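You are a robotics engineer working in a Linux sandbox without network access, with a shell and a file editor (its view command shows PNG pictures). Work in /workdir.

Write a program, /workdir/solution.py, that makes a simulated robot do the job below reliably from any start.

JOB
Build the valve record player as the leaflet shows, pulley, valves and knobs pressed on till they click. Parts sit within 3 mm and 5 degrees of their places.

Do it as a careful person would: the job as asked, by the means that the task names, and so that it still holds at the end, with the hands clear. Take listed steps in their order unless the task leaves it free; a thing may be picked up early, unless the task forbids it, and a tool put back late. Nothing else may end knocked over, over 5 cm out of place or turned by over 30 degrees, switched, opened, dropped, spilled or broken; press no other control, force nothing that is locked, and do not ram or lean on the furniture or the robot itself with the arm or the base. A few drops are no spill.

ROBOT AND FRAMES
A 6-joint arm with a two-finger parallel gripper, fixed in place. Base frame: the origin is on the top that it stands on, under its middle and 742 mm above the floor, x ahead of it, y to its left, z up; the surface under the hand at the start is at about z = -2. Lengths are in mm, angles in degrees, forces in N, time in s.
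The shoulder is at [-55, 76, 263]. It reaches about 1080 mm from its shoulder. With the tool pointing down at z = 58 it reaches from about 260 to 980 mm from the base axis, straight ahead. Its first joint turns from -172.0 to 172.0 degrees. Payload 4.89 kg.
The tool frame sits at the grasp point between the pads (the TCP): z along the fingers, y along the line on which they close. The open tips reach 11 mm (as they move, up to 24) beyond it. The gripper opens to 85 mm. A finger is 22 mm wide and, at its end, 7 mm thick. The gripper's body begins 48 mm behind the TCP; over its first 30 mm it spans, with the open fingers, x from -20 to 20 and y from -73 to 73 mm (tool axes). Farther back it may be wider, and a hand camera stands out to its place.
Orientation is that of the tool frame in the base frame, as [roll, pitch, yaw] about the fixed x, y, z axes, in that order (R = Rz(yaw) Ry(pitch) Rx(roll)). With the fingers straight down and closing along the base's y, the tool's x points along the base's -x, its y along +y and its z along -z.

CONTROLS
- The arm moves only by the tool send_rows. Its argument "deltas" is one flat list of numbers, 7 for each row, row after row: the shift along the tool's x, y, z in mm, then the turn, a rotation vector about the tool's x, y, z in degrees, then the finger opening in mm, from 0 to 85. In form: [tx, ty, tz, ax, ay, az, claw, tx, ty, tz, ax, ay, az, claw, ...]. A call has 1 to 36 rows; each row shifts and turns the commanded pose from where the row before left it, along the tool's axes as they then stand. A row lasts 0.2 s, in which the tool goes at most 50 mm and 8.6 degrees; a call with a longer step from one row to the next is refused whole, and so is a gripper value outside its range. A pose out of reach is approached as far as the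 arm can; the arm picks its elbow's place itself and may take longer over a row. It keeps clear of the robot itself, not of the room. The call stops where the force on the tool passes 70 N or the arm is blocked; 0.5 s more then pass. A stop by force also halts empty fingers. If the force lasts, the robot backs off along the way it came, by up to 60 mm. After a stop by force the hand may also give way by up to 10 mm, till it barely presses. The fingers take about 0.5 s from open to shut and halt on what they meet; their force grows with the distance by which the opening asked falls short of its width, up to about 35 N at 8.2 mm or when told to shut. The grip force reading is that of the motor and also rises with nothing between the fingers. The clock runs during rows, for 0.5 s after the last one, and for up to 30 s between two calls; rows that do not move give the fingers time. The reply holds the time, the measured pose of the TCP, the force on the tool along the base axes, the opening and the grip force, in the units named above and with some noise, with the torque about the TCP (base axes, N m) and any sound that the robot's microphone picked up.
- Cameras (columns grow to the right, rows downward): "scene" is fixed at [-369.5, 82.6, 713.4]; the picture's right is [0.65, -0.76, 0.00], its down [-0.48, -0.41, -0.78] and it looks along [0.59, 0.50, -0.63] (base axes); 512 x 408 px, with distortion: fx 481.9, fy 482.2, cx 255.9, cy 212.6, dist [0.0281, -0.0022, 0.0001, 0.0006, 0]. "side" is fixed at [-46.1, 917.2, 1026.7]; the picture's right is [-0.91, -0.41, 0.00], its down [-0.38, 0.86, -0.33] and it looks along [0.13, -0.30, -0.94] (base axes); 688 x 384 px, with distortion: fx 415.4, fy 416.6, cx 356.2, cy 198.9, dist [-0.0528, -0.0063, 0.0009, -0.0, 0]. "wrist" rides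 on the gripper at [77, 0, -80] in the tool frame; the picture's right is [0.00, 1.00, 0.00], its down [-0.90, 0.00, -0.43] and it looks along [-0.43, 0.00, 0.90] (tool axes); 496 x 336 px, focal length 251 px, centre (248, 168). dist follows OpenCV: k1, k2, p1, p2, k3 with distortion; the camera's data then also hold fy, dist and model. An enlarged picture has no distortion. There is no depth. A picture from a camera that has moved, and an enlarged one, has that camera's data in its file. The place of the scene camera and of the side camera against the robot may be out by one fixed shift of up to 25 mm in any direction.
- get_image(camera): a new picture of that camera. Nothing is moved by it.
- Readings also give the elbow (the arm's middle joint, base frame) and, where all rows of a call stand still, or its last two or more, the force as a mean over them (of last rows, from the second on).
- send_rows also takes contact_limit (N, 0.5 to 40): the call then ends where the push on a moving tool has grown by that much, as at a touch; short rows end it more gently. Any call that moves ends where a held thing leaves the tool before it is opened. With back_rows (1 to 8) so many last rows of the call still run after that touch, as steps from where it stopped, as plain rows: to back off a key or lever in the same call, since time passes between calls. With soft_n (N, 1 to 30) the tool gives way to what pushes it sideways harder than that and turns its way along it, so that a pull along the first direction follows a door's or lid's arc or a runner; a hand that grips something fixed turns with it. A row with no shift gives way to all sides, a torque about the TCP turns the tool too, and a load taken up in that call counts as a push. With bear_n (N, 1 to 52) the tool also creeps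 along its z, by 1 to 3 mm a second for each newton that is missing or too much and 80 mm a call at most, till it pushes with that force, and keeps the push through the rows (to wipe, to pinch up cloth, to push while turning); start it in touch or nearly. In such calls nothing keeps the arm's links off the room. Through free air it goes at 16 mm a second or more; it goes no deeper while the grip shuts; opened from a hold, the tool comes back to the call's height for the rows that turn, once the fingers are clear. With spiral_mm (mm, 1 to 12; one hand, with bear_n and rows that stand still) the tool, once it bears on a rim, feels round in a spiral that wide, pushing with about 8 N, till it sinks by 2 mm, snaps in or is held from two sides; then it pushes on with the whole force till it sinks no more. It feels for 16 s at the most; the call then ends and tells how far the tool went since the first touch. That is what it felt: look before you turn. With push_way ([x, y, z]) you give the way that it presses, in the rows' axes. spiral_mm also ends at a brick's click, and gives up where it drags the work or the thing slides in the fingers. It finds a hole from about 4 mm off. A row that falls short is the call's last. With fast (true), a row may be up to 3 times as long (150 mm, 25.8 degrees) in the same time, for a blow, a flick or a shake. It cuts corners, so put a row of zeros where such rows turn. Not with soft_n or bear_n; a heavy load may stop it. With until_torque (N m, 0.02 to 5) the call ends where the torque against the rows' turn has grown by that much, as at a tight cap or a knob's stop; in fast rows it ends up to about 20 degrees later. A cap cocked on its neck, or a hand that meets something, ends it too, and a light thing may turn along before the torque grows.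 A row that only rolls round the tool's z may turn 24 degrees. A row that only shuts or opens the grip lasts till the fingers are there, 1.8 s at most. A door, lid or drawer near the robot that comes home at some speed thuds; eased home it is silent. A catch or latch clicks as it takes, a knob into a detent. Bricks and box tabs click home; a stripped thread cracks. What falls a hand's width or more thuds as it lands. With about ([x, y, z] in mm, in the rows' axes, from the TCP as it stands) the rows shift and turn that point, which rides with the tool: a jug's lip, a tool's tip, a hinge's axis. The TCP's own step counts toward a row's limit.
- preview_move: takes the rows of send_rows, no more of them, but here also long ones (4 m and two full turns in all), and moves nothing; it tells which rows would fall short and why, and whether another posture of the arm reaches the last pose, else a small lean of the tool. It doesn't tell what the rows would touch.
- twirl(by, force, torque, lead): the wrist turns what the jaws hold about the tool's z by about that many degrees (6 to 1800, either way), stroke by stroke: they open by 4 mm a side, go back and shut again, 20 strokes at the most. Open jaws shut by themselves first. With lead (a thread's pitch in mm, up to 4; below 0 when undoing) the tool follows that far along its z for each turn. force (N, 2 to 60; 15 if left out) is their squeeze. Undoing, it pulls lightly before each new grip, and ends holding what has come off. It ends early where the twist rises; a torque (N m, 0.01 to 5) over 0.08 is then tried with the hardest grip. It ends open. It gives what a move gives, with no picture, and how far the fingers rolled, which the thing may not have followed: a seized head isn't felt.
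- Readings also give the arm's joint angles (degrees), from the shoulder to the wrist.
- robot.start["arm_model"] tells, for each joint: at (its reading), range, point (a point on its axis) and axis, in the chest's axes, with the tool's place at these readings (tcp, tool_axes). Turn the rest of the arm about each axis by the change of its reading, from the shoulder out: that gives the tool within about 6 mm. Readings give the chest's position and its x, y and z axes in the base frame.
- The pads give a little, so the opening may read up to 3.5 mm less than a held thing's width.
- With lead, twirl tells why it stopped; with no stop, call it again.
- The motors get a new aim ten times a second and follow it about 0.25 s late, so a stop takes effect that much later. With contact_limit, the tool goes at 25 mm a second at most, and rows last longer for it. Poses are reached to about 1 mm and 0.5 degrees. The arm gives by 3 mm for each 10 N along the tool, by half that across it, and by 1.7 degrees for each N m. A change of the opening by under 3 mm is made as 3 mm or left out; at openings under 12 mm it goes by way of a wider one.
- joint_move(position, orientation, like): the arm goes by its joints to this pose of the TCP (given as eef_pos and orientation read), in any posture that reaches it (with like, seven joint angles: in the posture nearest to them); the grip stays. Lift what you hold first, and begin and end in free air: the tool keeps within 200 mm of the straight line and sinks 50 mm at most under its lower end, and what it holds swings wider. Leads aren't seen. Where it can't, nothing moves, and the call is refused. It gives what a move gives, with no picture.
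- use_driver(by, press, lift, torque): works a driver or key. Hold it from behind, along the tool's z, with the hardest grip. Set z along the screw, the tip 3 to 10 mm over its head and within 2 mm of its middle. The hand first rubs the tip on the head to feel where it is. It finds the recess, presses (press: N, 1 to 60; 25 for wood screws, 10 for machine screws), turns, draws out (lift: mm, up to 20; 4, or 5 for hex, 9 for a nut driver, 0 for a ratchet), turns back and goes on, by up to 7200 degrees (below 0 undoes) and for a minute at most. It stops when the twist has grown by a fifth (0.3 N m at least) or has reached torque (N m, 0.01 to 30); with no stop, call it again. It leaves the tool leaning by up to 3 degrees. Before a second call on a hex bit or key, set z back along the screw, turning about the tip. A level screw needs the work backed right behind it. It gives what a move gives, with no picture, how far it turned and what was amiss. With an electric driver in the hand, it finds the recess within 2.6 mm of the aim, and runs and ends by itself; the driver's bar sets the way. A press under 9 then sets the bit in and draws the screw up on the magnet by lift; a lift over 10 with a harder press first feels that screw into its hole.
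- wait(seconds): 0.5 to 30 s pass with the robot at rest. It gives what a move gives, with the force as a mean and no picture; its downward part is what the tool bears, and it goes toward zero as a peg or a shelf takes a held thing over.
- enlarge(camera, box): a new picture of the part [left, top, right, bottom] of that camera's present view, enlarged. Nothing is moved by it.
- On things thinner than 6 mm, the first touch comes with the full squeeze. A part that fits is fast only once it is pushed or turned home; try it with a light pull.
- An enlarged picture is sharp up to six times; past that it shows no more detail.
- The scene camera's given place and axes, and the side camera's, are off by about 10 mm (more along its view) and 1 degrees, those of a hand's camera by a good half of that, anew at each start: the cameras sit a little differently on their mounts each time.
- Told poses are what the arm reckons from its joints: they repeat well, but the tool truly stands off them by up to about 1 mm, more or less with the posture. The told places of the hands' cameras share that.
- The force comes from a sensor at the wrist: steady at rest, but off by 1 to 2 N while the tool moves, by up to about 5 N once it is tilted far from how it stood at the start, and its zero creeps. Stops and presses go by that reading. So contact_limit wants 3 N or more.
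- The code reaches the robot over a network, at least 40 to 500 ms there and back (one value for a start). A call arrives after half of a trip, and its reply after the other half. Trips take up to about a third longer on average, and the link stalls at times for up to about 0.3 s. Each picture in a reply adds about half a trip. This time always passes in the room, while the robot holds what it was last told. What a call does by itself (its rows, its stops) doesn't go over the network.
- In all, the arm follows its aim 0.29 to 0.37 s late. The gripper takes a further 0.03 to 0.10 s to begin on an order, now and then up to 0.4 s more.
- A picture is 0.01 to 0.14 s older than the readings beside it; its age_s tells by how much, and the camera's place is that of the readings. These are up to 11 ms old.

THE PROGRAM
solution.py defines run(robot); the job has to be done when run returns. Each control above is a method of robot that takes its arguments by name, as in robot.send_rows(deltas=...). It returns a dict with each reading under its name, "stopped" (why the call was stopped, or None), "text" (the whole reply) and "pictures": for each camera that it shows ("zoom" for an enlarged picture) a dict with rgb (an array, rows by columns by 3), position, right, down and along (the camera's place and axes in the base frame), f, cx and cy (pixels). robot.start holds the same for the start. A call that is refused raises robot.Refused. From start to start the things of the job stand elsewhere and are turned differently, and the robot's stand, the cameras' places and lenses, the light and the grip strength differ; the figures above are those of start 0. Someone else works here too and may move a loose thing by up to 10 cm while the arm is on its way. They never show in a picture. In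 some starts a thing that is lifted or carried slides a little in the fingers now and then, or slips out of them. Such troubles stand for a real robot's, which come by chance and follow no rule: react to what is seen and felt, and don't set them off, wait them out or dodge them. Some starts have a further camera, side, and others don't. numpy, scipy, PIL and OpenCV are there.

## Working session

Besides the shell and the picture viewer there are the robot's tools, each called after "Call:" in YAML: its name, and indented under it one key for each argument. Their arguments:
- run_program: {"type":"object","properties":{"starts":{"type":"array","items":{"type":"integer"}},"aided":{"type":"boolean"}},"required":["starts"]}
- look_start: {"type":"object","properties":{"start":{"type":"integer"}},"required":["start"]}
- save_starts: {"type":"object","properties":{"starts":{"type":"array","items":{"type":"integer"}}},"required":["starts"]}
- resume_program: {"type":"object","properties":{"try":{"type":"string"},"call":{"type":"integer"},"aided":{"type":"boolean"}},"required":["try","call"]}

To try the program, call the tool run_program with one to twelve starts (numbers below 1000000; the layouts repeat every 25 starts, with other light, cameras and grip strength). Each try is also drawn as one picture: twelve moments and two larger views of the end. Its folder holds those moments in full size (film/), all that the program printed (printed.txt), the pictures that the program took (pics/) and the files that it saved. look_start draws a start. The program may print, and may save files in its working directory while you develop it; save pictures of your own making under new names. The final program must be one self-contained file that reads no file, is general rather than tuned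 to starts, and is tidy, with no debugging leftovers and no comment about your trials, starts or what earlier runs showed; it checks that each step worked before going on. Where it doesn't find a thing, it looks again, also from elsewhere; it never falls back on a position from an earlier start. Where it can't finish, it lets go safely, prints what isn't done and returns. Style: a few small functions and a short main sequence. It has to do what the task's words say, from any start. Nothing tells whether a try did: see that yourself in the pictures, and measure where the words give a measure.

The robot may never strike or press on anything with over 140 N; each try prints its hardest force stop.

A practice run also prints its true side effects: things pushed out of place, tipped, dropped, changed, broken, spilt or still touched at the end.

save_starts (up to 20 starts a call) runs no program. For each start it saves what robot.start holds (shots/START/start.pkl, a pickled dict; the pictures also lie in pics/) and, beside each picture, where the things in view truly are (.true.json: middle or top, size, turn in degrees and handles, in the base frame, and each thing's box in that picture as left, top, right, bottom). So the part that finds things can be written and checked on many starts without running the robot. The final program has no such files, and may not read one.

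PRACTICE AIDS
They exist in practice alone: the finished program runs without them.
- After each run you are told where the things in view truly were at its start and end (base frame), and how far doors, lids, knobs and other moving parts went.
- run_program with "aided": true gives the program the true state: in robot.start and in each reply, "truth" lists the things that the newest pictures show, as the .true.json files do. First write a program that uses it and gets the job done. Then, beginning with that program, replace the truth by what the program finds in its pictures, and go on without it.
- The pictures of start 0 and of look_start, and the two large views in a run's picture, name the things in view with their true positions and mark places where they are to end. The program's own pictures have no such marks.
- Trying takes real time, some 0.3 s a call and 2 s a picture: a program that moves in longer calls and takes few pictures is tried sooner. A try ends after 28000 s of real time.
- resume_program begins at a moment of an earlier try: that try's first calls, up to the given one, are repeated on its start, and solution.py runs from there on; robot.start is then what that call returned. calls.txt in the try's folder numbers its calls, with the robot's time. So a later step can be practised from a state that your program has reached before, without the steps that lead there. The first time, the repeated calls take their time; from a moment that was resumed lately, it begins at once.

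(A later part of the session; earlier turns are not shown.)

```bash
cd /workdir && cat src/g_search.py src/h_plan.py src/i_steps.py
```

```text
# ---------------------------------------------------------------- finding parts

SURE = 0.42                             # the share of a part's edges that has to be seen
STANDING = (3, 3, 0.1, 0.1, 0.1, 3)     # the play of a part that rests in a known way
LOOSE = (4, 4, 4, 10, 10, 10)


def ground_under(bench, point, radius):
    """The heights of the surfaces within radius of a point."""
    near = carry(inv(bench.kit), point) + np.r_[circle(radius, 0)[0], [0 * Z]]
    tops = [np.where(box.gap(near * [1, 1, 0] + box.high * Z) <= 0, box.high[2], -99) for box in GROUND]
    if bench.is_seated(PLATTER):
        tops.append(np.where(norm(near[:, :2], axis=1) < 85, RECORD.seat[2, 3], -99))
    return np.unique(np.max(tops, 0)) + bench.kit[2, 3]


def laid(part, attitude, point, level):
    """The part in that attitude, with its middle over the point, resting on the level."""
    return shift(*(point - carry(attitude, part.middle))[:2], level - carry(attitude, part.points)[:, 2].min()) @ attitude


def attitudes(part, pitch):
    """For each tilt, the ways for a part to lie, so close together that its ends lie about pitch apart."""
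    yaws, tilts = np.arange(0, 360, min(np.degrees(pitch / part.size), 20)), (0, 25, 48, 68, 86, 125, 180)
    if part is TONE_ARM:
        tilts = 0, 90, -90, 180
    elif part.size > 50:
        yaws, tilts = range(0, 360, 20), (0, 7, 16, 27, 38, 50)
    return [[turn(yaw * Z) @ turn(lean * X) for yaw in (yaws if lean % 180 or part.period >= 180 else [0])]
            for lean in tilts if lean <= 90 or not part.reversible]


def strange_edges(bench, part, view):
    """The view's edge field without what the known things and the fingers account for."""
    known = np.zeros(view.rgb.shape[:2], np.uint8)
    bodies = bench.bodies(without=part) + posed(FITTINGS + SLOTS, bench.kit)
    for pixel in view.outline(bodies)[1]:
        cv2.circle(known, np.int32(pixel.round()), 3, 1, -1)
    for solid, pose in view.screens + bodies:
        if solid in LEAFLETS or norm(solid.high - solid.low) < 110:
            points = carry(pose @ inv(solid.at), skin(solid))
            points = points[carry(inv(view.pose), points)[:, 2] > 20]
            if len(points):
                hull = np.int32(cv2.convexHull(np.float32(view.pixels(points))))
                cv2.polylines(cv2.fillConvexPoly(known, hull, 1), [hull], True, 1, 5)
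    field = view.edge_field(1.1)
    return field * (norm(field, axis=2) ** 2 * (known == 0))[..., None]


def leads(bench, part, view):
    """Points where an overview shows something like the part, with their scores."""
    field, found = strange_edges(bench, part, view), []
    span = max(part.size, 15) * view.scale(view.on_level(view.centre, 30))
    sums = cv2.GaussianBlur(np.dstack([field, norm(field, axis=2)]), (0, 0), span / 2.5) * span
    energy = sums[..., 2] - norm(sums[..., :2], axis=2)  # straight edges cancel out
    for _ in range(8):
        _, peak, _, pixel = cv2.minMaxLoc(energy)
        if peak < 0.5:
            break
        cv2.circle(energy, pixel, int(1.4 * span), 0, -1)
        level = ground_under(bench, view.on_level(np.array(pixel), 35), 1).max()
        point = view.on_level(np.array(pixel), level + min(part.size, 30) / 1.5)
        offsets = grid(*[np.arange(-18, 19, 1.5) * max(part.size / 50, 1)] * 2, 0).reshape(-1, 3)
        scores = np.array([agreement(posed(part.solids, laid(part, attitude, point, level)), view, field, offsets)
                           for group in attitudes(part, 10) for attitude in group]).max(0)
        found.append((scores.max(), point + offsets[scores.argmax()]))
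    return [(score, point) for score, point in found if score > 0.13 and view.shows(view.pixels(point), 0.4 * span)]


def turned(part, pose, vector):
    """The pose, turned about the part's middle and axes."""
    return pose @ shift(part.middle) @ turn(vector) @ shift(-part.middle)


def is_at_rest(part, pose, others):
    """Whether the part lies on the other bodies, not in them, with its middle over what bears it."""
    points = carry(pose, part.points)
    gap = gaps(others, points)
    feet = points[gap < 3] - carry(pose, part.middle)
    return -4 < gap.min() < 3 and (feet @ circle(1, 0)[0].T).max(0).min() > -4


def fit_loosely(part, guess, views, others):
    steps = np.array([0, -1, 1]) * min(180 / part.size, 6.5)
    guesses = [turned(part, guess, vector) for vector in product(steps, steps, steps if part.period >= 180 else [0])]
    pose, share = match(part.solids, guesses, views, 7, LOOSE, others, heights=(0, -2, 2, -4), tries=2)
    if tilt(pose) > 90 and part.reversible:
        pose = turned(part, pose, 180 * X)
    return turned(part, pose, swing(Z, pose[2, :3])) if tilt(pose) < 3 else pose, share


def examine(bench, part, point):
    """Looks at a point from two sides; returns the part's likeliest pose there and its share of edges."""
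    views = [bench.look(point, part.size + 22, side, slant, 200 + part.size) for side, slant in ((0, 8), (80, 25))]
    levels, others, fits = ground_under(bench, point, 15), bench.bodies(without=part), []
    homes = [pose for pose in (bench.kit @ part.home, bench.seat(part)) if norm((carry(pose, part.middle) - point)[:2]) < 30]
    groups = [[laid(part, attitude, point, levels[0]) for attitude in group] for group in attitudes(part, 6)]
    groups += [[raised(pose, height) for height in np.arange(0, part.depth + 3, 8)] for pose in homes]
    for group in groups:
        for guess in ranked(part.solids, group, views, 26, 1.3, np.r_[levels, levels + 4, levels[-1] + 9] - levels[0])[:2]:
            pose, share = fit_loosely(part, guess, views, others)
            likely = any(norm(place(pose - home)[:2]) < 6 for home in homes) or is_at_rest(part, pose, others)
            fits.append((pose, share if likely else 0.75 * share))
    pose, share = max(fits, key=lambda fit: fit[1])
    floating = min(carry(pose, part.points)[:, 2].min() - np.r_[levels, [home[2, 3] for home in homes]], key=abs)
    if abs(floating) < 2:
        pose = refine(part.solids, raised(pose, -floating), views[:1], STANDING, others)[0]
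    say("examined", carry(inv(bench.kit) @ pose, part.middle), tilt(pose), floating, share, "true", true_off(part, pose, bench.kit))  # DBG
    for view in views: show("examine " + part.name, view, part.solids, pose, share)  # DBG
    return pose, share


OVERVIEWS = [(250, -190), (250, 50), (0, -190), (0, 50), (-230, -150), (-230, 50), (250, -380), (0, -380)]


def likely_points(bench, part, last):
    """Points where a part may lie: where it was last seen, then what overviews show, the nearest first."""
    yield last
    near = np.clip(carry(inv(bench.kit), last)[:2], (-230, -380), (280, 60))
    for side, spot in product((0, 90), [near] + sorted(OVERVIEWS, key=lambda spot: norm(spot - near))):
        view = bench.look(carry(bench.kit, (*spot, 10)), 140, side, 5, 380)
        found = sorted(leads(bench, part, view), key=lambda lead: -lead[0])
        show("overview " + part.name, view, None, None, 0); say("leads", [(round(float(s), 2), carry(inv(bench.kit), p).round()) for s, p in found])  # DBG
        yield from (point for _, point in found[:3])


def search(bench, part, last_pose):
    """Finds a part. A poor likeness is trusted only when other places have shown no better one."""
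    tried, fits = [], []
    for point in likely_points(bench, part, carry(last_pose, part.middle)):
        if all(norm(point - other) > 10 for other in tried):
            tried.append(point)
            with suppress(Trouble):
                fits.append(examine(bench, part, point))
                pose, share = max(fits, key=lambda fit: fit[1])
                if share > max(0.6 - 0.02 * len(fits), SURE):
                    bench.poses[part] = pose
                    return
    raise Trouble(f"the {part.name} is not to be found")


def confirm(bench, part, view, radius=5):
    """Corrects a part's pose from a view; tells whether the part is about where it was thought to be."""
    pose, share = match(part.solids, [bench.poses[part]], [view], radius, STANDING, bench.bodies(without=part))
    show(part.name, view, part.solids, pose, share); say("   off", carry(inv(bench.kit), place(pose)), place(inv(bench.kit) @ pose) - place(inv(bench.kit) @ bench.poses[part]), "true", true_off(part, pose, bench.kit))  # DBG
    if share > SURE:
        bench.poses[part] = pose
    return share > SURE


def take_stock(bench):
    """Sees which parts are where they were packed, and finds the others."""
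    bench.poses = {part: bench.kit @ part.home for part in PARTS}
    missing = []
    for spot in (320, -142, 45), (320, -2, 45), (320, 102, 45):
        view = bench.look(carry(bench.kit, spot), 85, 0, 12, 300)
        near = [part for part in PARTS if (np.abs(place(part.home) - spot) < (70, 40, 99)).all()]
        missing += [part for part in near if not confirm(bench, part, view)]
    for part in missing:
        del bench.poses[part]
    for part in sorted(missing, key=lambda part: -part.size):
        search(bench, part, bench.kit @ part.home)


# ---------------------------------------------------------------- choosing a grip

SPREAD, RELEASE = 14, 7  # how much wider than a part the fingers open to take it and to leave it


@dataclass
class Plan:
    grasp: np.ndarray   # the tool's pose in the part's frame
    width: float
    target: np.ndarray  # where the part is to go
    depth: float        # the way that it slides into that place
    short: float        # the last bit of that way, which it has to slide by itself


def rolls(step):
    return np.array([turn(angle * Z) for angle in range(0, 360, step)])


@lru_cache(None)
def grasps(part):
    """All ways to hold a part: their costs, tool poses and widths."""
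    found = []
    pitches = [*range(-170, 181, 10), -15, -5, 5, 15]
    for (rank, (low, high, width)), pitch, past in product(enumerate(part.holds), pitches, (0, 3, 6)):
        stretch = np.outer(np.arange(low + 0.25, high, 0.5), Z)
        for height in np.arange(low - 10.5, high, 2) + 11 * abs(np.sin(np.radians(pitch))):
            tips = shift(-np.sign(pitch) * past, 0, height) @ pointing_down(0, pitch)
            x, _, z = carry(inv(tips), stretch).T
            touch = 0.5 * ((np.abs(x) < 9) & (z < 0) & (z > -18)).sum()
            if touch >= 4.5 and (pitch or not past):
                cost = 3 * rank + 60 / touch + norm(carry(tips, -9 * Z) - part.middle) / 30
                found.append((cost, tips @ shift(0, 0, -tip_reach(width)), width))
    length = 2 * part.middle[2]
    for aside, way in product((0, -4, 4), (90, -90)) if part.size < 35 else ():
        endwise = shift(part.middle) @ turn(way * X) @ pointing_down(0) @ shift(aside, 0, 3 - tip_reach(length))
        found.append((20 + abs(aside), endwise, length))
    costs, tools, widths = map(np.array, zip(*found))
    ways = {REST: rolls(180) @ turn(90 * Z), TONE_ARM: rolls(180)}.get(part, rolls(15))
    return np.tile(costs, len(ways)), (ways[:, None] @ tools).reshape(-1, 4, 4), np.tile(widths, len(ways))


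def awkwardness(bench, poses):
    """The cost of a hand's poses: none if upright, with the camera to the front, and unlike any that failed."""
    lean = np.degrees(np.arccos(np.clip(-poses[..., 2, 2], -1, 1)))
    side = wrap(heading([poses[..., 0, 0], poses[..., 1, 0]]) - bench.front)
    cost = np.where(lean > 61, np.inf, (lean / 14) ** 2 + lean / 8 + np.abs(side - 5) / 60)
    for failed in bench.failures:
        alike = (poses[..., :3, :3] * failed[:3, :3]).sum(-2).clip(0) ** [8, 8, 100]
        cost += 2 * alike.sum(-1) * (norm(poses[..., :3, 3] - place(failed), axis=-1) < 25)
    return cost


def room_test(bench, part):
    """A test of whether the hand can come down to a pose and work its fingers there."""
    others, known = bench.bodies(without=part), {}

    def has_room(tool, width, extra):
        exact, rough = (width, *tool.round(1).flat), (*tool[:3, :3].round(1).flat, *(place(tool) // 50))
        if exact not in known and known.get(rough, True):
            known[exact] = all(hand_is_clear(raised(tool, height), width + more, others)
                               for height, more in ((0, 0), (0, extra), (12, extra), (30, extra)))
            if known[exact] and rough not in known:
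                known[rough] = bench.route(tool, 2 * part.middle[2], 12) is not None
        return known.get(exact) and known[rough]

    return has_room


def choose(bench, part, targets, depth):
    """The least awkward plan that takes a part from where it lies to one of the targets, or None."""
    pose, has_room = bench.poses[part], room_test(bench, part)
    shorts = [short for short in (0, 3, 6, 9) if short <= depth / 2 and not (short and part.clicks)]
    taking, tools, widths = grasps(part)
    taking = taking + awkwardness(bench, pose @ tools)
    options = [(cost + awkwardness(bench, targets @ grasp), grasp, width)
               for cost, grasp, width in zip(taking, tools, widths) if cost < np.inf]
    best, least = None, np.inf
    for costs, grasp, width in sorted(options, key=lambda option: option[0].min()):
        fits = (gaps(posed(part.solids, pose), carry(raised(pose @ grasp, height), hand_skin(width + more))).min() > 0.2
                for height, more in ((0, 2), (10, SPREAD - 4), (25, SPREAD - 4)))
        if costs.min() < least and has_room(pose @ grasp, width, SPREAD) and all(fits):
            for short, k in product(shorts, costs.argsort()):
                if costs[k] + short < least and has_room(raised(targets[k] @ grasp, short), width, RELEASE):
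                    best, least = Plan(grasp, width, targets[k], depth, short), costs[k] + short - 0.3
    if best: say("plan", part.name, "cost %.1f" % least, "w", best.width, "tip", carry(best.grasp, tip_reach(best.width) * Z), "short", best.short, *[(round(float(norm(lean_and_side(p)[0]))), round(float(wrap(lean_and_side(p)[1] - bench.front)))) for p in (pose @ best.grasp, best.target @ best.grasp)], "depth", depth, "tilt", round(tilt(best.target)))  # DBG
    return best


def plan_seating(bench, part):
    return choose(bench, part, bench.seat(part) @ rolls(part.period), part.depth)


def open_spot(bench, part):
    """A free place on the table, in front of the kit."""
    spots = carry(bench.kit, [(x, -305, GROUND[0].high[2]) for x in (60, -40, 160)])
    return max(spots, key=lambda spot: gaps(bench.bodies(without=part)[len(FIXTURES):], spot[None], 120.0)[0])


def plan_laying_out(bench, part):
    """A plan to lay a part out in the open, where the hand can get a better grip on it."""
    lying = min(range(45, 100), key=lambda lean: -carry(turn(lean * X), part.points - part.middle)[:, 2].min())
    spot = open_spot(bench, part)
    for lean in 0, lying:
        targets = [laid(part, turn((bench.front + yaw) * Z) @ turn(lean * X) @ roll, spot, spot[2])
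                   for yaw in ((0, 180) if lean else (90,)) for roll in rolls(part.period)]
        if plan := choose(bench, part, np.array(targets), 0):
            return plan
    raise Trouble(f"the {part.name} lies where the hand cannot take it")


# ---------------------------------------------------------------- taking and placing

def close_up(bench, part, pose):
    return bench.arm.picture(carry(pose, part.middle), part.size + 6)


def take(bench, part, plan):
    """Grips the part, after a last look at it from just above."""
    arm, tips = bench.arm, tip_reach(plan.width) * Z
    goal = bench.poses[part] @ plan.grasp
    height = carry(bench.poses[part], part.points)[:, 2].max() - carry(goal, tips)[2] + 8
    arm.grip(plan.width + SPREAD)
    bench.travel(raised(goal, height + 15))
    if not confirm(bench, part, close_up(bench, part, bench.poses[part])):
        raise Trouble(f"the {part.name} has been moved")
    goal = bench.poses[part] @ plan.grasp
    arm.jump(raised(goal, height), arm.joints)
    arm.move(goal, 5, contact_limit=12)
    if norm(place(goal) - place(arm.pose)) > 2:
        raise Trouble(f"something keeps the fingers from the {part.name}")
    arm.aim(goal)
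    arm.grip(plan.width - 9)
    if not -3 < arm.opening - plan.width < 1.5:
        raise Trouble(f"the fingers missed the {part.name}")
    bench.load = part, inv(arm.pose) @ raised(bench.poses.pop(part), -0.4)
    bench.clicked.discard(part)


def see_load(bench):
    """Measures how the held part sits in the fingers; it may have slid."""
    part, pose = bench.load
    tool = bench.arm.pose
    view = close_up(bench, part, tool @ pose).within(tool)
    found, share = match(part.solids, [pose], [view], 2.4, (1, 1, 0.1, 0.2, 0.5, 2))
    say("   in hand", place(found) - place(pose), turn_of(found @ inv(pose)), share, "true", true_off(part, tool @ pose, tool))  # DBG
    if share < 0.7 or norm(place(found - pose)) > 1:
        pads = shift((tip_reach(bench.arm.opening) - 8) * Z)
        guesses = [shift(place(found - pose) * Y - slide * tool[2, :3]) @ pads @ turn(lean * Y) @ inv(pads) @ pose
                   for slide in np.arange(-4.5, 13, 1.5) for lean in (0, -5, 5, -10, 10)]
        slid = match(part.solids, guesses, [view], 0.8, (0.2, 0.5, 2, 0.3, 3, 2))
        if slid[1] > share + 0.07:
            found, share = slid
            say("   SLID", place(found) - place(pose), turn_of(found @ inv(pose)), share)  # DBG
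    show("held " + part.name, view.within(inv(tool)), part.solids, tool @ found, share)  # DBG
    if share < 0.7 * SURE:
        raise Trouble(f"the {part.name} has slipped")
    bench.load = part, found


def see_target(bench, plan):
    """Measures a place on the plinth anew from just above it, as the arm's errors differ with its posture."""
    part, hold = bench.load
    view = bench.arm.picture(carry(plan.target, plan.depth * Z), 25)
    kit, share = refine(FITTINGS, bench.kit, [view], (1, 1, 0.01, 1e-3, 1e-3, 1e-3), posed(part.solids, bench.arm.pose @ hold))
    say("   target", place(kit - bench.kit), share)  # DBG
    if share > 0.6:
        plan.target = shift(place(kit - bench.kit)) @ plan.target


def feel_in(bench, plan, spiral):
    """Starts the held part into its place, feeling round in a spiral that wide; tells whether it went in."""
    arm, goal = bench.arm, plan.target @ inv(bench.load[1])
    arm.aim(raised(goal, plan.depth + 2))
    if spiral:
        arm.follow([arm.aimed] * 8, bear_n=10, spiral_mm=spiral, push_way=(-arm.pose[2, :3]).tolist())
    elif plan.depth:
        arm.move(raised(arm.aimed, -7), 1.5)
    say("   entered", plan.depth - (arm.pose - goal)[2, 3], arm.force, "spiral", spiral)  # DBG
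    return not plan.depth or (arm.pose - goal)[2, 3] < plan.depth - 2


def bear_down(arm, goal, most):
    """Pushes down, harder step by step, till there is a click, the force is reached or the goal is passed."""
    for _ in range(16):
        if not arm.clicked and arm.force[2] < most and (arm.pose - goal)[2, 3] > -1.8:
            arm.move(raised(arm.aimed, -3))
    say("   pressed", int(arm.clicked), most, arm.force, (arm.pose - goal)[:3, 3])  # DBG


def put(bench, plan):
    """Brings the held part over its place, feels it in and lets go."""
    arm, part = bench.arm, bench.load[0]
    bench.travel(raised(plan.target @ inv(bench.load[1]), plan.depth + 18))
    above, arm.clicked = arm.aimed, False
    if plan.depth and not part.carrier:
        see_target(bench, plan)
    for spiral in 0, 3, 5:
        see_load(bench)
        if feel_in(bench, plan, spiral):
            break
        arm.move(above)
    else:
        raise Trouble(f"the {part.name} does not go in")
    goal = plan.target @ inv(bench.load[1])
    arm.move(raised(arm.aimed, plan.short - 0.7 - (arm.aimed - goal)[2, 3]), 3, contact_limit=25)
    say("   left", (arm.pose - goal)[:3, 3], arm.force)  # DBG
    if plan.depth and part.clicks:
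        bear_down(arm, goal, 25)
    arm.move(arm.pose)
    arm.grip(plan.width + RELEASE)
    bench.poses[part], bench.load = plan.target, None
    arm.move(raised(arm.aimed, 2 * part.middle[2] + 10))
    if arm.clicked:
        bench.clicked.add(part)


def press(bench, part):
    """Presses on the part's top with the shut fingertips, till it clicks or is firm at its full depth."""
    arm = bench.arm
    top = shift(carry(bench.seat(part), 2 * part.middle) + tip_reach(0) * Z) @ pointing_down(bench.front)
    lean_log(bench, part, "before")  # DBG
    arm.grip(0)
    bench.travel(raised(top, 14))
    arm.aim(raised(top, 8))
    arm.clicked = False
    arm.move(raised(arm.aimed, -12), 1, contact_limit=4)
    bear_down(arm, top, 54)
    if arm.clicked or (arm.force[2] > 50 and (arm.pose - top)[2, 3] < -0.2):
        bench.clicked.add(part)
        bench.poses[part] = bench.seat(part)
    arm.move(raised(top, 25))
    arm.grip(40)
    lean_log(bench, part, "after")  # DBG


def let_go(bench):
    """Sets down in the open what the hand still holds, opens it and lifts it."""
    arm = bench.arm
    squeeze = arm.opening - arm.claw
    if bench.load:
        part, hold = bench.load
        if abs(squeeze) > 1.5:
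            way = open_spot(bench, part) + 30 * Z - carry(arm.pose @ hold, part.middle)
            bench.travel(shift(way + part.size * Z) @ arm.pose)
            arm.move(raised(arm.aimed, -part.size - 30), 3, contact_limit=5)
        pose = arm.pose @ hold
        middle = carry(pose, part.middle)
        bench.poses[part], bench.load = laid(part, pose, middle, ground_under(bench, middle, 1).max()), None
    arm.grip(arm.opening + (RELEASE if squeeze > -4 else -RELEASE))
    arm.move(raised(arm.aimed, 40))
```

```bash
cd /workdir && cat src/a_geom.py src/a_zdebug.py src/b_kit.py; cat res.py; ls; ls tries* runs* 2>/dev/null | tail -20
```

```text
"""Builds the valve record player in the leaflet's order.

The kit is described by simple solids. They are fitted to edges in the hand camera's pictures (to
find a part, to see how it sits in the fingers, to find its seat and to check the result), and they
are the obstacles when a grip or a viewpoint is chosen. Poses are 4 x 4 matrices in the base frame,
lengths are in mm and angles in degrees.
"""
import re
from contextlib import contextmanager, suppress
from copy import copy
from dataclasses import dataclass
from functools import cached_property, lru_cache
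from itertools import product

import cv2
import numpy as np
from numpy.linalg import inv, norm
from scipy.optimize import least_squares
from scipy.spatial.transform import Rotation

X, Y, Z = np.eye(3)


class Trouble(Exception):
    """A step did not work out."""


# ---------------------------------------------------------------- poses

def unit(v):
    return v / np.maximum(norm(v, axis=-1, keepdims=True), 1e-9)


def shift(*v):
    pose = np.eye(4)
    pose[:3, 3] = np.ravel(v)
    return pose


def turn(vector):
    pose = np.eye(4)
    pose[:3, :3] = cv2.Rodrigues(np.radians(np.asarray(vector, float)))[0]
    return pose


def turn_of(pose):
    return Rotation.from_matrix(pose[:3, :3]).as_rotvec(degrees=True)


def carry(pose, points):
    return np.asarray(points, float) @ pose[:3, :3].T + pose[:3, 3]


def place(pose):
    return pose[:3, 3]


def heading(v):
    return np.degrees(np.arctan2(v[1], v[0]))


def wrap(angle):
    return (angle + 180) % 360 - 180


def swing(a, b):
    """The shortest turn that takes direction a to direction b, as a rotation vector."""
    axis = np.cross(a, b)
    return unit(axis if norm(axis) > 1e-6 else Y) * np.degrees(np.arctan2(norm(axis), a @ b))


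def tilt(pose):
    return norm(swing(pose[:3, 2], Z))


def raised(pose, by):
    return shift(0, 0, by) @ pose


def nudge(pose, step):
    """The pose, shifted by step[:3] and turned about its own origin by step[3:], in base axes."""
    return shift(place(pose) + step[:3]) @ turn(step[3:6]) @ shift(-place(pose)) @ pose


# ---------------------------------------------------------------- solids

def line(a, b):
    count = int(np.clip(norm(b - a) / 1.2, 2, 200))
    along = (np.arange(count)[:, None] + 0.5) / count
    return a + along * (b - a), np.tile(unit(b - a), (count, 1))


def circle(radius, height):
    a = np.linspace(0, 2 * np.pi, 12 * int(np.clip(radius / 3 + 0.5, 1, 14)), endpoint=False)
    return np.c_[radius * np.cos(a), radius * np.sin(a), height + 0 * a], np.c_[-np.sin(a), np.cos(a), 0 * a]


class Lathe:
    """A turned solid, given by the corners (radius, height) of its outline from the foot up."""

    def __init__(self, *outline, at=np.eye(4)):
        self.r, self.z = np.array(outline, float).T
        self.at = at
        self.low = np.array([-self.r.max(), -self.r.max(), self.z[0]])
        self.high = np.array([self.r.max(), self.r.max(), self.z[-1]])

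    def gap(self, p):
        z = p[..., 2]
        radius = np.interp(np.clip(z, self.z[0] + 1e-3, self.z[-1] - 1e-3), self.z, self.r)
        return np.maximum(np.hypot(p[..., 0], p[..., 1]) - radius, np.maximum(self.z[0] - z, z - self.z[-1]))

    def edges(self, eye):
        for r, z in zip(self.r, self.z):
            yield circle(r, z)
        for r0, z0, r1, z1 in zip(self.r, self.z, self.r[1:], self.z[1:]):
            if z1 - z0 > 2:
                cosine = (r0 + (eye[2] - z0) * (r1 - r0) / (z1 - z0)) / max(np.hypot(*eye[:2]), 1e-6)
                for side in (-1, 1) if abs(cosine) < 1 else ():
                    a = np.arctan2(eye[1], eye[0]) + side * np.arccos(cosine)
                    out = np.array([np.cos(a), np.sin(a), 0])
                    yield line(r0 * out + z0 * Z, r1 * out + z1 * Z)


class Ball(Lathe):
    def __init__(self, radius, at):
        angles = np.radians(np.arange(-89.9, 90, 22.47))
        super().__init__(*radius * np.c_[np.cos(angles), np.sin(angles)], at=at)

    def edges(self, eye):
        radius, facing = self.r.max(), turn(swing(Z, unit(eye)))
        height = min(radius ** 2 / norm(eye), radius)
        yield [carry(facing, vectors) for vectors in circle(np.sqrt(radius ** 2 - height ** 2), height)]


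class Box:
    def __init__(self, xs, ys, zs, at=np.eye(4)):
        self.low, self.high = np.sort(np.array([xs, ys, zs], float)).T
        self.at = at

    def gap(self, p):
        return np.maximum(self.low - p, p - self.high).max(-1)

    def edges(self, eye):
        for corner in product((0, 1), repeat=3):
            start = np.where(corner, self.high, self.low)
            for axis in np.eye(3)[np.equal(corner, 0)]:
                yield line(start, start + axis * (self.high - self.low))


def posed(solids, pose):
    return [(solid, pose @ solid.at) for solid in solids]


@lru_cache(None)
def skin(*solids):
    """Points all over the solids' surfaces."""
    found = []
    for solid in solids:
        if isinstance(solid, Box):
            counts = np.minimum((solid.high - solid.low) // 4 + 2, 8).astype(int)
            points = np.array(list(product(*map(np.linspace, solid.low, solid.high, counts))))
            points = points[solid.gap(points) > -0.01]
        else:
            between = np.arange(solid.z[0] + 4.1, solid.z[-1], 8)
            rings = zip(np.r_[solid.r, np.interp(between, solid.z, solid.r)], np.r_[solid.z, between])
            points = np.concatenate([circle(r, z)[0][::3] for r, z in rings])
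        found.append(carry(solid.at, points))
    return np.concatenate(found)


def gaps(bodies, points, far=12.0):
    """How far each point lies outside the nearest of the posed solids, up to far."""
    flat = points.reshape(-1, 3)
    result = np.full(len(flat), far)
    corners = np.array(list(product(*zip(flat.min(0), flat.max(0)))))
    for solid, pose in bodies:
        back = inv(pose)
        hull = carry(back, corners)
        if (hull.min(0) < solid.high + far).all() and (hull.max(0) > solid.low - far).all():
            result = np.minimum(result, solid.gap(carry(back, flat)))
    return result.reshape(points.shape[:-1])


def in_sight(points, eye, bodies):
    depths = np.r_[0.4, 0.8, 1.3, 2, 3, 4.5, 6:30:2, 30:130:4]
    rays = points[:, None] + depths[:, None] * unit(eye - points)[:, None]
    return gaps(bodies, rays, 0.0).min(1) > -0.04


import pickle as _pickle, time as _time  # DBG
np.set_printoptions(suppress=True, precision=2, linewidth=200)  # DBG
_STATE = dict(t=0.0, n=0, t0=_time.time())  # DBG
def say(*a):  # DBG
    with open("log.txt", "a") as f: print("%6.1f" % _STATE["t"], *[round(float(x), 2) if isinstance(x, (float, np.floating)) else x for x in a], file=f)  # DBG
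def keep(*a):  # DBG
    with open("keep.pkl", "ab") as f: _pickle.dump((_STATE["t"],) + a, f)  # DBG
def log_reply(arm, reply):  # DBG
    _STATE["t"] = reply["time_s"]; _STATE["arm"] = arm  # DBG
    known = ("time_s", "eef_pos", "orientation", "wrist_force", "torque", "opening", "gripper_force", "joint angles", "elbow", "chest", "mean force", "joints allow", "stopped")  # DBG
    extra = [l for l in reply["text"].split("\n") if not l.startswith(known)]  # DBG
    say("    .", place(arm.pose), arm.force, arm.opening, reply["gripper_force"], reply["stopped"] or "", *extra)  # DBG
def show(label, view, solids, pose, share):  # DBG
    _STATE["n"] += 1; arm = _STATE["arm"]  # DBG
    im = np.clip(view.rgb, 0, 255).astype(np.uint8).copy()  # DBG
    if pose is not None:  # DBG
        for p in view.outline(posed(solids, pose))[1]: cv2.circle(im, tuple(np.round(p * 16).astype(int).tolist()), 10, (0, 255, 0), -1, cv2.LINE_AA, 4)  # DBG
    cv2.putText(im, "%d %s %.2f" % (_STATE["n"], label, share), (4, 326), 0, 0.8, (255, 255, 0), 2)  # DBG
    cv2.imwrite("o%03d.jpg" % _STATE["n"], im[..., ::-1])  # DBG
    keep("view", _STATE["n"], label, view.rgb.astype(np.uint8), view.told, view.pose, view.f, view.centre, arm.pose, arm.opening, pose, share)  # DBG
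    say("  view", _STATE["n"], label, share, "real", round(_time.time() - _STATE["t0"]))  # DBG
def snap(arm):  # DBG
    r = arm.robot.get_image(camera="wrist"); show("wrist", View(r["pictures"]["wrist"], arm.mount), None, None, 0)  # DBG
    for t in r.get("truth", []):  # DBG
        if t["name"] == "vinyl single": say("   TRUE record", t["centre"], "in hand", carry(inv(arm.pose), t["centre"]))  # DBG
def true_off(part, pose, frame):  # DBG
    c = carry(pose, (part.points.min(0) + part.points.max(0)) / 2); ts = [t for t in _STATE.get("truth", []) if t["name"] == part.name.replace("record", "vinyl single").replace("vinyl single w", "record w")]  # DBG
    if ts: t = min(ts, key=lambda t: norm(t["centre"] - c)); return "(%.1f %.1f %.1f) tilt %s" % (*(frame[:3, :3].T @ (t["centre"] - c)), t["tilt"])  # DBG
def lean_log(bench, part, when):  # DBG
    _STATE["truth"] = bench.arm.robot.get_image(camera="wrist").get("truth", []); say("   LEAN", when, part.name, true_off(part, bench.seat(part), bench.kit))  # DBG


# ---------------------------------------------------------------- the kit
# Its frame: origin under the plinth's main bore, x towards the tray, y towards the leaflet.

OAK, WALNUT, ORANGE, BLACK, SLATE = (150, 110, 62), (85, 48, 34), (215, 135, 50), (32, 28, 26), (72, 68, 66)


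def ring(radius, *at):
    return Lathe((radius, 0), at=shift(at))


MAIN_AT, MOTOR_AT, STUD_AT, PILLAR_AT, REST_AT = (0, 0), (-88.4, 86.1), (-65.7, 77.9), (121.6, 67.3), (121.6, -27.7)
SOCKETS_AT = [(173.6, y) for y in (98.4, 56.4, 14.4)]
SHAFTS_AT = [(173.6, y) for y in (-29.6, -71.6)]

PLINTH = Box((-120.5, 199.5), (-97.5, 122.5), (0, 47))
POSTS = [Lathe((5, 0), (5, 14), (2.5, 14), (2.5, 25), (1.5, 26), at=shift(*STUD_AT, 47)),
         *(Lathe((12.6, 0), (12.6, 9), (4.2, 10), at=shift(*at, 47)) for at in SOCKETS_AT),
         *(Lathe((7, 0), (7, 2.8), (3, 2.8), (3, 13.5), (1.9, 14.6), at=shift(*at, 47)) for at in SHAFTS_AT)]
FITTINGS = POSTS + [ring(10.25, *MAIN_AT, 47), ring(14.3, *MOTOR_AT, 47), ring(8.2, *PILLAR_AT, 47),
                    ring(4.2, *REST_AT, 47)]
SLOTS = [ring(10.9, 255, -177.4, 35), ring(8.9, 255, 102.6, 35), ring(4.9, 385, -107.4, 35), ring(4.9, 320, 102.6, 35),
         *(ring(4.9, x, 32.6, 35) for x in (255, 320, 385))]
GROUND = [Box((-900, 900), (-900, 900), (-60, -2)), Box((-353, 430), (-223, 146.3), (-2, 7)),
          Box((228.3, 415.6), (-209, 134.7), (0, 35)), PLINTH]
STANDS = [Lathe((45, 7), (45, 15), (30, 15), (30, 47), (17.6, 47), (17.6, 51), (15.5, 53), at=shift(-245.2, 56, 0)),
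          Lathe((50, 7), (50, 23), at=shift(-245, -131.7, 0)),
          Box((-36, -5), (-182, -152), (7, 19)), Box((65, 75), (-182, -152), (7, 26))]
LEAFLETS = [Box((-155, 264), (0, 150), (0, 305), at=shift(0, 174, -2) @ turn(-30 * X)),
            Box((390, 820), (0, 150), (0, 310), at=shift(0, 148, -2) @ turn(-29 * X))]
FIXTURES = GROUND + POSTS + STANDS + LEAFLETS


@dataclass(eq=False)
class Part:
    name: str
    solids: list
    holds: list             # stretches of its axis that the fingers may take: from, to, width
    home: np.ndarray        # its pose as packed
    seat: np.ndarray        # its pose in the finished player
    depth: float            # the way from meeting its seat to being home
    carrier: object = None  # the part that it sits on
    clicks: bool = False
    period: int = 15        # turned about its axis by a multiple of this, it sits as well
    reversible: bool = False

    @cached_property
    def points(self):
        return skin(*self.solids)

    @cached_property
    def middle(self):
        return (self.points.min(0) + self.points.max(0)).round() / 2

    @cached_property
    def size(self):
        return norm(self.points - self.middle, axis=1).max()


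MOTOR = Part("drive motor", [Lathe((13, 0), (14, 1), (14, 32.7), (13, 33.7), (5, 33.7), (5, 37.7), (2, 37.7), (2, 48),
                                   (1, 49))],
             [(0, 33, 28)], shift(320, -177.4, 35), shift(*MOTOR_AT, 23), 24)
BEARING = Part("main bearing", [Lathe((4.3, 0), (9, 0), (10, 1), (10, 22), (14, 22), (14, 29.3), (13.3, 30), (4.3, 30))],
               [(22, 29.5, 28), (0, 22, 20)], shift(255, -177.4, 13), shift(*MAIN_AT, 25), 22)
PULLEY = Part("motor pulley", [Lathe((2.2, 0), (7.6, 0), (8, 0.4), (8, 11.6), (7.6, 12), (2.2, 12))],
              [(0, 11.5, 16)], shift(385, -177.4, 35), shift(*MOTOR_AT, 61), 11, MOTOR, clicks=True, reversible=True)
HUB = Part("spindle hub", [Lathe((2.7, 0), (4, 1.3), (4, 26), (25, 26), (25, 34.3), (24.3, 35), (3.6, 35), (3.6, 69.5),
                                 (2.1, 71))],
           [(35, 69.5, 7), (26, 34.5, 50), (0, 26, 8)], shift(385, -107.4, 9), shift(*MAIN_AT, 29), 26, BEARING)
IDLER = Part("idler wheel", [Lathe((2.7, 0), (14, 0), (15, 1), (15, 11), (14, 12), (8.8, 12), (2.7, 12))],
             [(0, 11.5, 30)], shift(255, -107.4, 35), shift(*STUD_AT, 61), 12, reversible=True)
PLATTER = Part("platter", [Lathe((84, 0), (85, 1), (85, 10.6), (80.7, 12.6), (19, 12.6), (19, 19.6), (17.5, 21),
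                                 (3.85, 21))],
               [(11.8, 19.6, 38)], shift(-245, -131.7, 23), shift(*MAIN_AT, 64), 36, HUB)
VALVES = [Part("radio valve", [Lathe((3, 0), (4, 1), (4, 8), (11, 8), (11, 21.2), (10.4, 21.2), (10.4, 53)),
                               Ball(10.4, shift(0, 0, 51.7))],
               [(8, 21.2, 22), (22, 52, 21)], shift(x, 32.6, 27), shift(*at, 49), 8, clicks=True)
          for x, at in zip((255, 320, 385), SOCKETS_AT)]
KNOBS = [Part("control knob", [Lathe((3.2, 0), (11, 0), (11, 13.7), (9.5, 16), (7.1, 16))],
              [(0, 13.5, 22)], shift(x, -37.4, 35), shift(*at, 50), 12, clicks=True)
         for x, at in zip((255, 320), SHAFTS_AT)]
PILLAR = Part("arm pillar", [Lathe((6.5, 0), (8, 1.5), (8, 20), (13, 20), (13, 49), (12, 50), (3, 50), (3, 65.8),
                                   (1.8, 67))],
              [(20, 49, 26)], shift(255, 102.6, 15), shift(*PILLAR_AT, 27), 20)
REST = Part("arm rest", [Lathe((3, 0), (4, 1), (4, 18), (7, 18), (7, 50)), Box((-9, 9), (-5, 5), (50, 54.3)),
                         Box((-9, -7), (-5, 5), (54.3, 64.5)), Box((7, 9), (-5, 5), (54.3, 64.5))],
            [(50, 64.5, 18), (18, 50, 14)], shift(320, 102.6, 17), shift(*REST_AT, 29), 18, period=180)
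TONE_ARM = Part("tone arm", [Lathe((12, 0), (12, 17.2), (3.25, 17.2)), Box((-40, -11), (-5.6, 5.6), (0, 5.6)),
                             Lathe((2.3, 5.6), (2.3, 19), at=shift(-31.7, 0, 0)), Box((129, 160), (-7.9, 7.9), (9, 14)),
                             Lathe((3.9, 11), (3.9, 129), at=shift(0, 0, 10.8) @ turn(90 * Y))],
                [(0, 17, 24)], shift(-20.3, -167.3, 19), shift(*PILLAR_AT, 77) @ turn(-90 * Z), 17, PILLAR, period=360)
COUNTERWEIGHT = Part("counterweight", [Lathe((2.8, 0), (11, 0), (11, 12.5), (10.5, 13), (2.8, 13))],
                     [(0, 12.5, 22)], shift(385, 102.6, 35), TONE_ARM.seat @ shift(-31.7, 0, 5.6), 13.5, TONE_ARM,
                     reversible=True)
RECORD = Part("record", [Lathe((19.3, 0), (87.5, 0), (87.5, 2), (46, 2), (19.3, 2))],
              [], shift(-245.2, 56, 47), shift(*MAIN_AT, 76.3), 8, PLATTER)
WEIGHT = Part("record weight", [Lathe((20, 0), (25.2, 0), (26, 0.8), (26, 19.1), (24.9, 20), (4, 20))],
              [(0, 19, 52)], shift(385, -37.4, 35), shift(*MAIN_AT, 78.3), 15, PLATTER)
PARTS = [MOTOR, BEARING, PULLEY, HUB, IDLER, PLATTER, *VALVES, *KNOBS, REST, PILLAR, TONE_ARM, COUNTERWEIGHT,
         RECORD, WEIGHT]
# res.py run start nseated body.py  -> solution.py for resume_program
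import sys
from dev import *
run,n,k,body=sys.argv[1],int(sys.argv[2]),int(sys.argv[3]),sys.argv[4]
kit,mount=calib(run); model=FakeRobot(n).start['arm_model']
s=''.join(open(f).read() for f in sorted(glob.glob('/workdir/src/[a-y]_*.py')))
s+=f'''
class Resumed:
    def __init__(s,r):
        s.r=r; s.start=dict(r.wait(seconds=0.5)); s.start['arm_model']={ {k:np.array(v).tolist() for k,v in model.items()}!r}
        s.start['pictures']={{c:r.get_image(camera=c)['pictures'][c] for c in ('scene','wrist')}}
    def __getattr__(s,k): return getattr(s.r,k)
def resumed(robot):
    bench=Bench(Resumed(robot)); bench.kit=np.array({kit.tolist()}); bench.arm.mount=np.array({mount.tolist()}); bench.arm.claw=min(bench.arm.opening,85)
    bench.poses={{p:bench.kit@(p.seat if i<{k} else p.home) for i,p in enumerate(PARTS)}}; bench.clicked=set(PARTS[:{k}])
    return bench
'''
open('/workdir/solution.py','w').write(s+open(body).read())
dev.py
ed.py
exp
ih.py
lg.py
mont.py
mp.py
mq.py
off.py
old
ov.py
pics
res.py
runs
sh.py
shots
solution.py
src
start0
t.out
t.py
tex.py
tr.py
tune.py
v
026_start24
026_start3
026_start5
026_start8
026_start9
027_start29
027_start31
027_start32
027_start35
027_start36
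027_start38
027_start39
027_start40
027_start41
027_start42
027_start44
027_start45
028_start29
029_start39
030_start39
```

```bash
cd /workdir && cat src/c_vision.py src/d_kitfind.py; cat lg.py ed.py
```

```text
# ---------------------------------------------------------------- pictures

class View:
    """A picture with its camera; mount corrects the camera's told pose, screens stand in its way."""

    def __init__(self, picture, mount=np.eye(4), screens=()):
        axes = np.array([picture[k] for k in ("right", "down", "along")]).T
        self.told = shift(picture["position"]) @ turn(turn_of(axes))
        self.pose = self.told @ mount
        self.f = picture["f"]
        self.centre = np.array([picture["cx"], picture["cy"]]) - 0.5
        self.rgb = np.asarray(picture["rgb"], np.float32)
        self.tone = cv2.GaussianBlur(np.sqrt(self.rgb + 12), (0, 0), 0.8)
        self.screens = list(screens)

    def within(self, frame):
        """The same view, described in another frame."""
        view = copy(self)
        view.pose = inv(frame) @ self.pose
        view.screens = [(solid, inv(frame) @ pose) for solid, pose in self.screens]
        return view

    def pixels(self, points):
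        q = carry(inv(self.pose), points)
        return q[..., :2] / np.maximum(q[..., 2:], 1) * self.f + self.centre

    def on_level(self, pixel, z):
        ray = self.pose[:3, :3] @ np.r_[(pixel - self.centre) / self.f, 1]
        return place(self.pose) + ray * (z - self.pose[2, 3]) / min(ray[2], -0.05)

    def scale(self, point):
        return self.f / max(carry(inv(self.pose), point)[2], 50)

    def shows(self, pixels, margin=3):
        return ((pixels > margin) & (pixels < np.array(self.rgb.shape[1::-1]) - 1 - margin)).all(-1)

    def outline(self, bodies, others=()):
        """The edge points of posed solids that this view should show, with their pixels and normals."""
        eye = place(self.pose)
        pieces = [(carry(at, p), t @ at[:3, :3].T) for s, at in bodies for p, t in s.edges(carry(inv(at), eye))]
        points, tangents = map(np.concatenate, zip(*pieces))
        pixels = self.pixels(points)
        seen = self.shows(pixels)
        if seen.any():
            seen[seen] = in_sight(points[seen], eye, bodies + self.screens + list(others))
        along = unit(self.pixels(points + 0.1 * tangents) - pixels)
        return points[seen], pixels[seen], (along[:, ::-1] * [1, -1])[seen]

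    def edge_field(self, blur):
        """The edges' strength (0 to 1) and doubled direction, as two channels."""
        tone = cv2.GaussianBlur(self.tone, (0, 0), blur)
        gx, gy = (cv2.Sobel(tone, -1, *way) * float(np.hypot(blur, 1)) / 8 for way in ((1, 0), (0, 1)))
        xx, xy, yy = (gx * gx).sum(2), (gx * gy).sum(2), (gy * gy).sum(2)
        return np.dstack([xx - yy, 2 * xy]) / (xx + yy + 0.25)[..., None]

    def nearest_edges(self, pixels, normals, reach):
        """For each pixel: the way along its normal to the likeliest edge, and that edge's weight."""
        steps = np.arange(-np.ceil(reach) - 2, np.ceil(reach) + 3)
        across = pixels[:, None] + steps[:, None] * normals[:, None]
        along = (normals[:, ::-1] * [1, -1])[:, None]
        strip = sum(sample(self.tone, across + k * along) for k in (-1.5, 0, 1.5)) / 3
        slope = norm(strip[:, 2:] - strip[:, :-2], axis=2)
        before, here, after = slope[:, :-2], slope[:, 1:-1], slope[:, 2:]
        ways = steps[2:-2] + np.clip((before - after) / np.minimum(2 * (before + after) - 4 * here, -1e-6), -1, 1)
        weights = ((here >= before) & (here > after)) * here ** 2 / (here ** 2 + 0.4)
        best = np.arange(len(ways)), (weights * np.exp(-(ways / reach) ** 2)).argmax(1)
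        return ways[best], weights[best]


def sample(image, pixels):
    return cv2.remap(image, pixels.astype(np.float32), None, cv2.INTER_LINEAR, borderMode=cv2.BORDER_REPLICATE)


def refine(solids, pose, views, play, others=(), reaches=(1.5, 1.0, 0.6, 0.4, 0.3)):
    """Fits a model to the edges in the views. play: how far it may be off, as for nudge.

    Returns the pose and the share of the model's edges that the pictures confirm."""
    step, share = np.zeros(6), 0.0
    for reach in reaches:
        now, matches = nudge(pose, step), []
        for view in views:
            points, pixels, normals = view.outline(posed(solids, now), others)
            if len(points) >= 10:
                span = max(reach * view.scale(points.mean(0)), 1.5)
                ways, weights = view.nearest_edges(pixels, normals, span)
                matches.append((view, carry(inv(now), points), pixels + ways[:, None] * normals, normals / span, weights))
        if not matches:
            return pose, 0.0

        def misses(step):
            return np.concatenate([((view.pixels(carry(nudge(pose, step), points)) - found) * normals).sum(1)
                                   for view, points, found, normals, _ in matches])

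        weights = np.concatenate([match[-1] for match in matches])
        for _ in range(4):
            miss = misses(step)
            slopes = np.array([misses(step + 0.01 * e) - miss for e in np.eye(6)]) / 0.01
            trust = slopes * weights / (1 + (2 * miss) ** 2) ** 2 * 30 / len(miss)
            prior = 1 / np.square(play)
            step = step - np.linalg.solve(trust @ slopes.T + np.diag(prior), trust @ miss + prior * step)
        share = np.mean(weights * (np.abs(misses(step)) < 0.8))
    return nudge(pose, step), share


def agreement(bodies, view, field, offsets):
    """How well the solids' edges agree with a view's edge field at each of the offsets."""
    points, pixels, normals = view.outline(bodies)
    if len(points) < 10:
        return np.zeros(len(offsets))
    some = slice(None, None, len(points) // 120 + 1)
    middle, (nx, ny) = points.mean(0), normals[some].T
    moves = view.pixels(middle + offsets) - view.pixels(middle)
    moved = pixels[some] + moves[:, None]
    found = sample(field, moved) * view.shows(moved)[..., None]
    return (found[..., 0] * (nx * nx - ny * ny) + found[..., 1] * 2 * nx * ny).mean(1)


def ranked(solids, guesses, views, radius, pitch, heights):
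    """The guessed poses, each shifted by up to radius to where it agrees best with the views; the best first."""
    span = np.arange(-radius, radius + 0.01, pitch)
    offsets = np.array(list(product(span, span, heights)))
    fields = [view.edge_field(max(0.6 * pitch * view.scale(place(guesses[0])), 0.7)) for view in views]
    found = []
    for guess in guesses:
        scores = sum(agreement(posed(solids, guess), *pair, offsets) for pair in zip(views, fields))
        found.append((scores.max(), shift(offsets[scores.argmax()]) @ guess))
    return [pose for _, pose in sorted(found, key=lambda item: -item[0])]


def match(solids, guesses, views, radius, play, others=(), heights=(0,), tries=8):
    """The best fit of a model within radius of any of the guessed poses, and its share of edges."""
    reaches = np.geomspace(max(radius / 5.6, 1), 0.3, 5 if radius < 14 else 8)
    poses = ranked(solids, guesses, views, radius, max(radius / 14, 0.4), heights)[:tries]
    return max((refine(solids, pose, views, play, others, reaches) for pose in poses), key=lambda fit: fit[1])


def likeness(rgb, colour):
    """How like the colour each pixel is, from 0 to 1; brightness counts for little."""
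    r, g, b = np.moveaxis(np.log(rgb + 20) - np.log(np.float32(colour) + 20), -1, 0)
    return np.exp(-((r + g + b) / 2.4) ** 2 - ((r - b) / 0.42) ** 2 - ((r - 2 * g + b) / 0.26) ** 2)


def grid(xs, ys, z):
    return np.stack(np.broadcast_arrays(xs[None], ys[:, None], z), -1).astype(float)


def spot_kit(view, pitch=6):
    """The kit's rough pose from the colours of plinth, record and platter, and how well they match."""
    cells = grid(np.arange(-360, 210, pitch), np.arange(-246, 150, pitch), 45)
    record, platter = (norm((cells - place(part.home))[..., :2], axis=-1) for part in (RECORD, PLATTER))
    patches = [(PLINTH.gap(cells) < 0, WALNUT), ((record > 22) & (record < 42), ORANGE),
               ((record > 50) & (record < 84), BLACK), ((platter > 25) & (platter < 78), SLATE),
               ((platter > 92) & (platter < 114), OAK), ((record > 92) & (record < 114), OAK)]
    maps = [cv2.blur(likeness(view.rgb, colour), (3, 3)) for _, colour in patches]
    span, best = np.arange(-780, 780, pitch), (None, -1)
    for yaw in range(0, 360, 3):
        frame = shift(view.on_level(view.centre, 45) * [1, 1, 0]) @ turn(yaw * Z)
        pixels, scores = view.pixels(carry(frame, grid(span, span, 45))), 1
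        for (patch, _), like in zip(patches, maps):
            level = sample(like, pixels) * view.shows(pixels) + 0.01
            scores = scores * cv2.matchTemplate(level, np.float32(patch / patch.sum()), cv2.TM_CCORR)
        _, score, _, corner = cv2.minMaxLoc(scores ** (1 / len(patches)))
        if score > best[1]:
            best = frame @ shift(*(span[list(corner)] - cells[0, 0, :2]), 0), score
    return best
import sys,re,glob
# lg.py run-prefix : short digest of logs
for d in sorted(glob.glob('/workdir/runs/'+sys.argv[1]+'*')):
    L=open(d+'/log.txt').read().split('\n'); print('==',d.split('/')[-1],[l for l in L if 'real' in l][-1].split()[-1],'s real')
    for i,l in enumerate(L):
        if re.search(r'TROUBLE|SEARCH|SLID|examined|spiral [1-9]|touches| record \d|pressed 0|heard: (?!snap)|left the|slip',l) and ' view ' not in l: print(i+1,re.sub(r' +',' ',l)[:170])
def sub(f,a,b):
    f='/workdir/src/'+f; s=open(f).read(); assert s.count(a)==1,(f,a,s.count(a)); open(f,'w').write(s.replace(a,b))
def cut(f,a,b,new):
    f='/workdir/src/'+f; s=open(f).read(); i=s.index(a); j=s.index(b,i) if b else len(s); open(f,'w').write(s[:i]+new+s[j:])
```

```bash
cd /workdir && sed -n 1,60p runs/030_start39/log.txt | cut -c1-200; cat runs/030_start39/printed.txt | head
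```

```text
 833.1     . [343.2 585.3 132. ] [ 0.3  -0.06 -0.59] 28.9 0.1 
 838.4     . [222.1 916.4 240.4] [ 0.07 -0.37 -0.56] 28.9 0.1 
 840.8     . [217.2 909.7 239.1] [ 0.65  0.03 -0.85] 28.9 0.1 
 840.8 examined [-243.02   -1.07   40.17] 21.62 1.18 0.66 true (0.5 -0.2 0.2) tilt 22
 840.8   view 1 examine record 0.66 real 25
 840.8   view 2 examine record 0.66 real 25
 840.8 STEP record
 859.2     . [188.4 875.7 239.7] [ 0.7  -0.8  -0.66] 28.9 0.0 
 859.2   view 3 record 0.87 real 37
 859.2    off [-243.64   -0.56   39.24] [-0.61  0.14  0.  ] true (1.1 -0.4 0.2) tilt 22
 859.2 record spread 8 3 30
 863.0     . [188.4 875.7 239.7] [ 0.68 -0.82 -0.69] 0.0 29.4 
 866.7     . [200.2 937.   78.9] [ 0.4 -0.5 -1. ] 0.0 28.8 
 867.7     . [204.2 938.1  71.1] [ 0.2 -0.8 -0.5] 0.0 29.0 
 867.7       aim [-0.16  0.15 -0.28]
 871.1     . [211.7 940.4  55.9] [-0.1 -0.2 -0.8] 0.0 29.1 
 873.1     . [210.8 940.4  58.9] [-1.01 -0.83  2.42] 24.5 0.1 
 873.1 TROUBLE the fingers missed the record's hole
 874.9     . [210.6 940.2  58.5] [ 0.37 -0.45 -1.19] 32.3 0.0 
 876.5     . [212.1 940.1  96.2] [ 0.6 -0.9 -1.7] 32.3 0.1 
 876.5 SEARCH record
 881.2     . [222.3 917.  240.2] [ 0.06 -0.28 -0.83] 32.3 0.0 
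 883.9     . [217.1 910.3 238.6] [ 0.24 -0.04 -0.96] 32.3 0.0 
 883.9 examined [-265.86   21.95   83.67] 47.27 11.74 0.06 true (50.2 -27.0 134.7) tilt 4
 883.9   view 4 examine record 0.06 real 96
 883.9   view 5 examine record 0.06 real 96
 903.9     . [224.6 882.3 297.2] [-0.04 -0.43 -0.57] 32.3 0.0 
 903.9   view 6 overview record 0 real 125
 903.9 leads [(0.33, array([-328.,  -87.,   27.]))]
 910.6     . [ 78.9 963.9 213. ] [ 0.42 -0.53 -0.94] 32.3 0.0 
 914.4     . [120.  939.1 210.6] [ 0.32 -0.63 -0.86] 32.3 0.0 
 914.4 examined [-300.    -75.58   85.62] 49.6 11.34 0.11 true (44.9 -24.1 106.7) tilt 19
 914.4   view 7 examine record 0.11 real 163
 914.4   view 8 examine record 0.11 real 163
 939.6     . [194.4 842.1 275.9] [ 0.73 -0.67 -1.19] 32.3 0.0 
 939.6   view 9 overview record 0 real 198
 939.6 leads []
 946.6     . [ 42.  883.7 296.7] [-0.26 -0.87 -0.53] 32.3 0.0 
 946.6   view 10 overview record 0 real 210
 946.6 leads []
 952.5     . [316.3 703.8 299.3] [ 0.05 -0.49 -0.71] 32.3 0.0 
 952.5   view 11 overview record 0 real 220
 952.5 leads []
 958.6     . [ 77.6 687.6 300. ] [-0.05 -0.03 -0.67] 32.3 0.1 
 958.6   view 12 overview record 0 real 230
 958.6 leads [(0.14, array([ -81., -115.,   67.]))]
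 963.4     . [145.1 773.5 266. ] [ 0.19  0.42 -0.74] 32.3 0.0 
 967.9     . [114.3 739.9 265.3] [ 0.67 -0.23 -0.76] 32.3 0.1 
 967.9 examined [ -90.36 -125.73   70.87] 51.47 -5.14 0.05 true (38.4 6.4 174.5) tilt 4
 967.9   view 13 examine record 0.05 real 258
 967.9   view 14 examine record 0.05 real 258
 988.2     . [-112.   675.   299.7] [ 0.06  0.04 -0.69] 32.3 0.1 
 988.2   view 15 overview record 0 real 285
 988.2 leads [(0.14, array([-100., -287.,   18.]))]
 993.2     . [-27.8 781.4 217.2] [ 0.3   0.37 -0.63] 32.3 0.0 
 997.7     . [-58.1 748.1 216.3] [ 0.52 -0.37 -0.96] 32.3 0.2 
 997.7 examined [ -87.01 -304.61   14.43] 4.16 9.08 0.04 true (14.6 14.3 181.9) tilt 5
 997.7   view 16 examine record 0.04 real 316
 997.7   view 17 examine record 0.04 real 316
1020.4     . [333.4 454.3 298.9] [ 0.29 -0.09 -0.58] 32.3 0.0 
Setback with the record: the fingers missed the record's hole.
Traceback (most recent call last):
  File "solution.py", line 1484, in run
    if not is_done(bench, RECORD): attempt(bench, RECORD, advance_record)
                                   ~~~~~~~^^^^^^^^^^^^^^^^^^^^^^^^^^^^^^^
  File "solution.py", line 1445, in attempt
```

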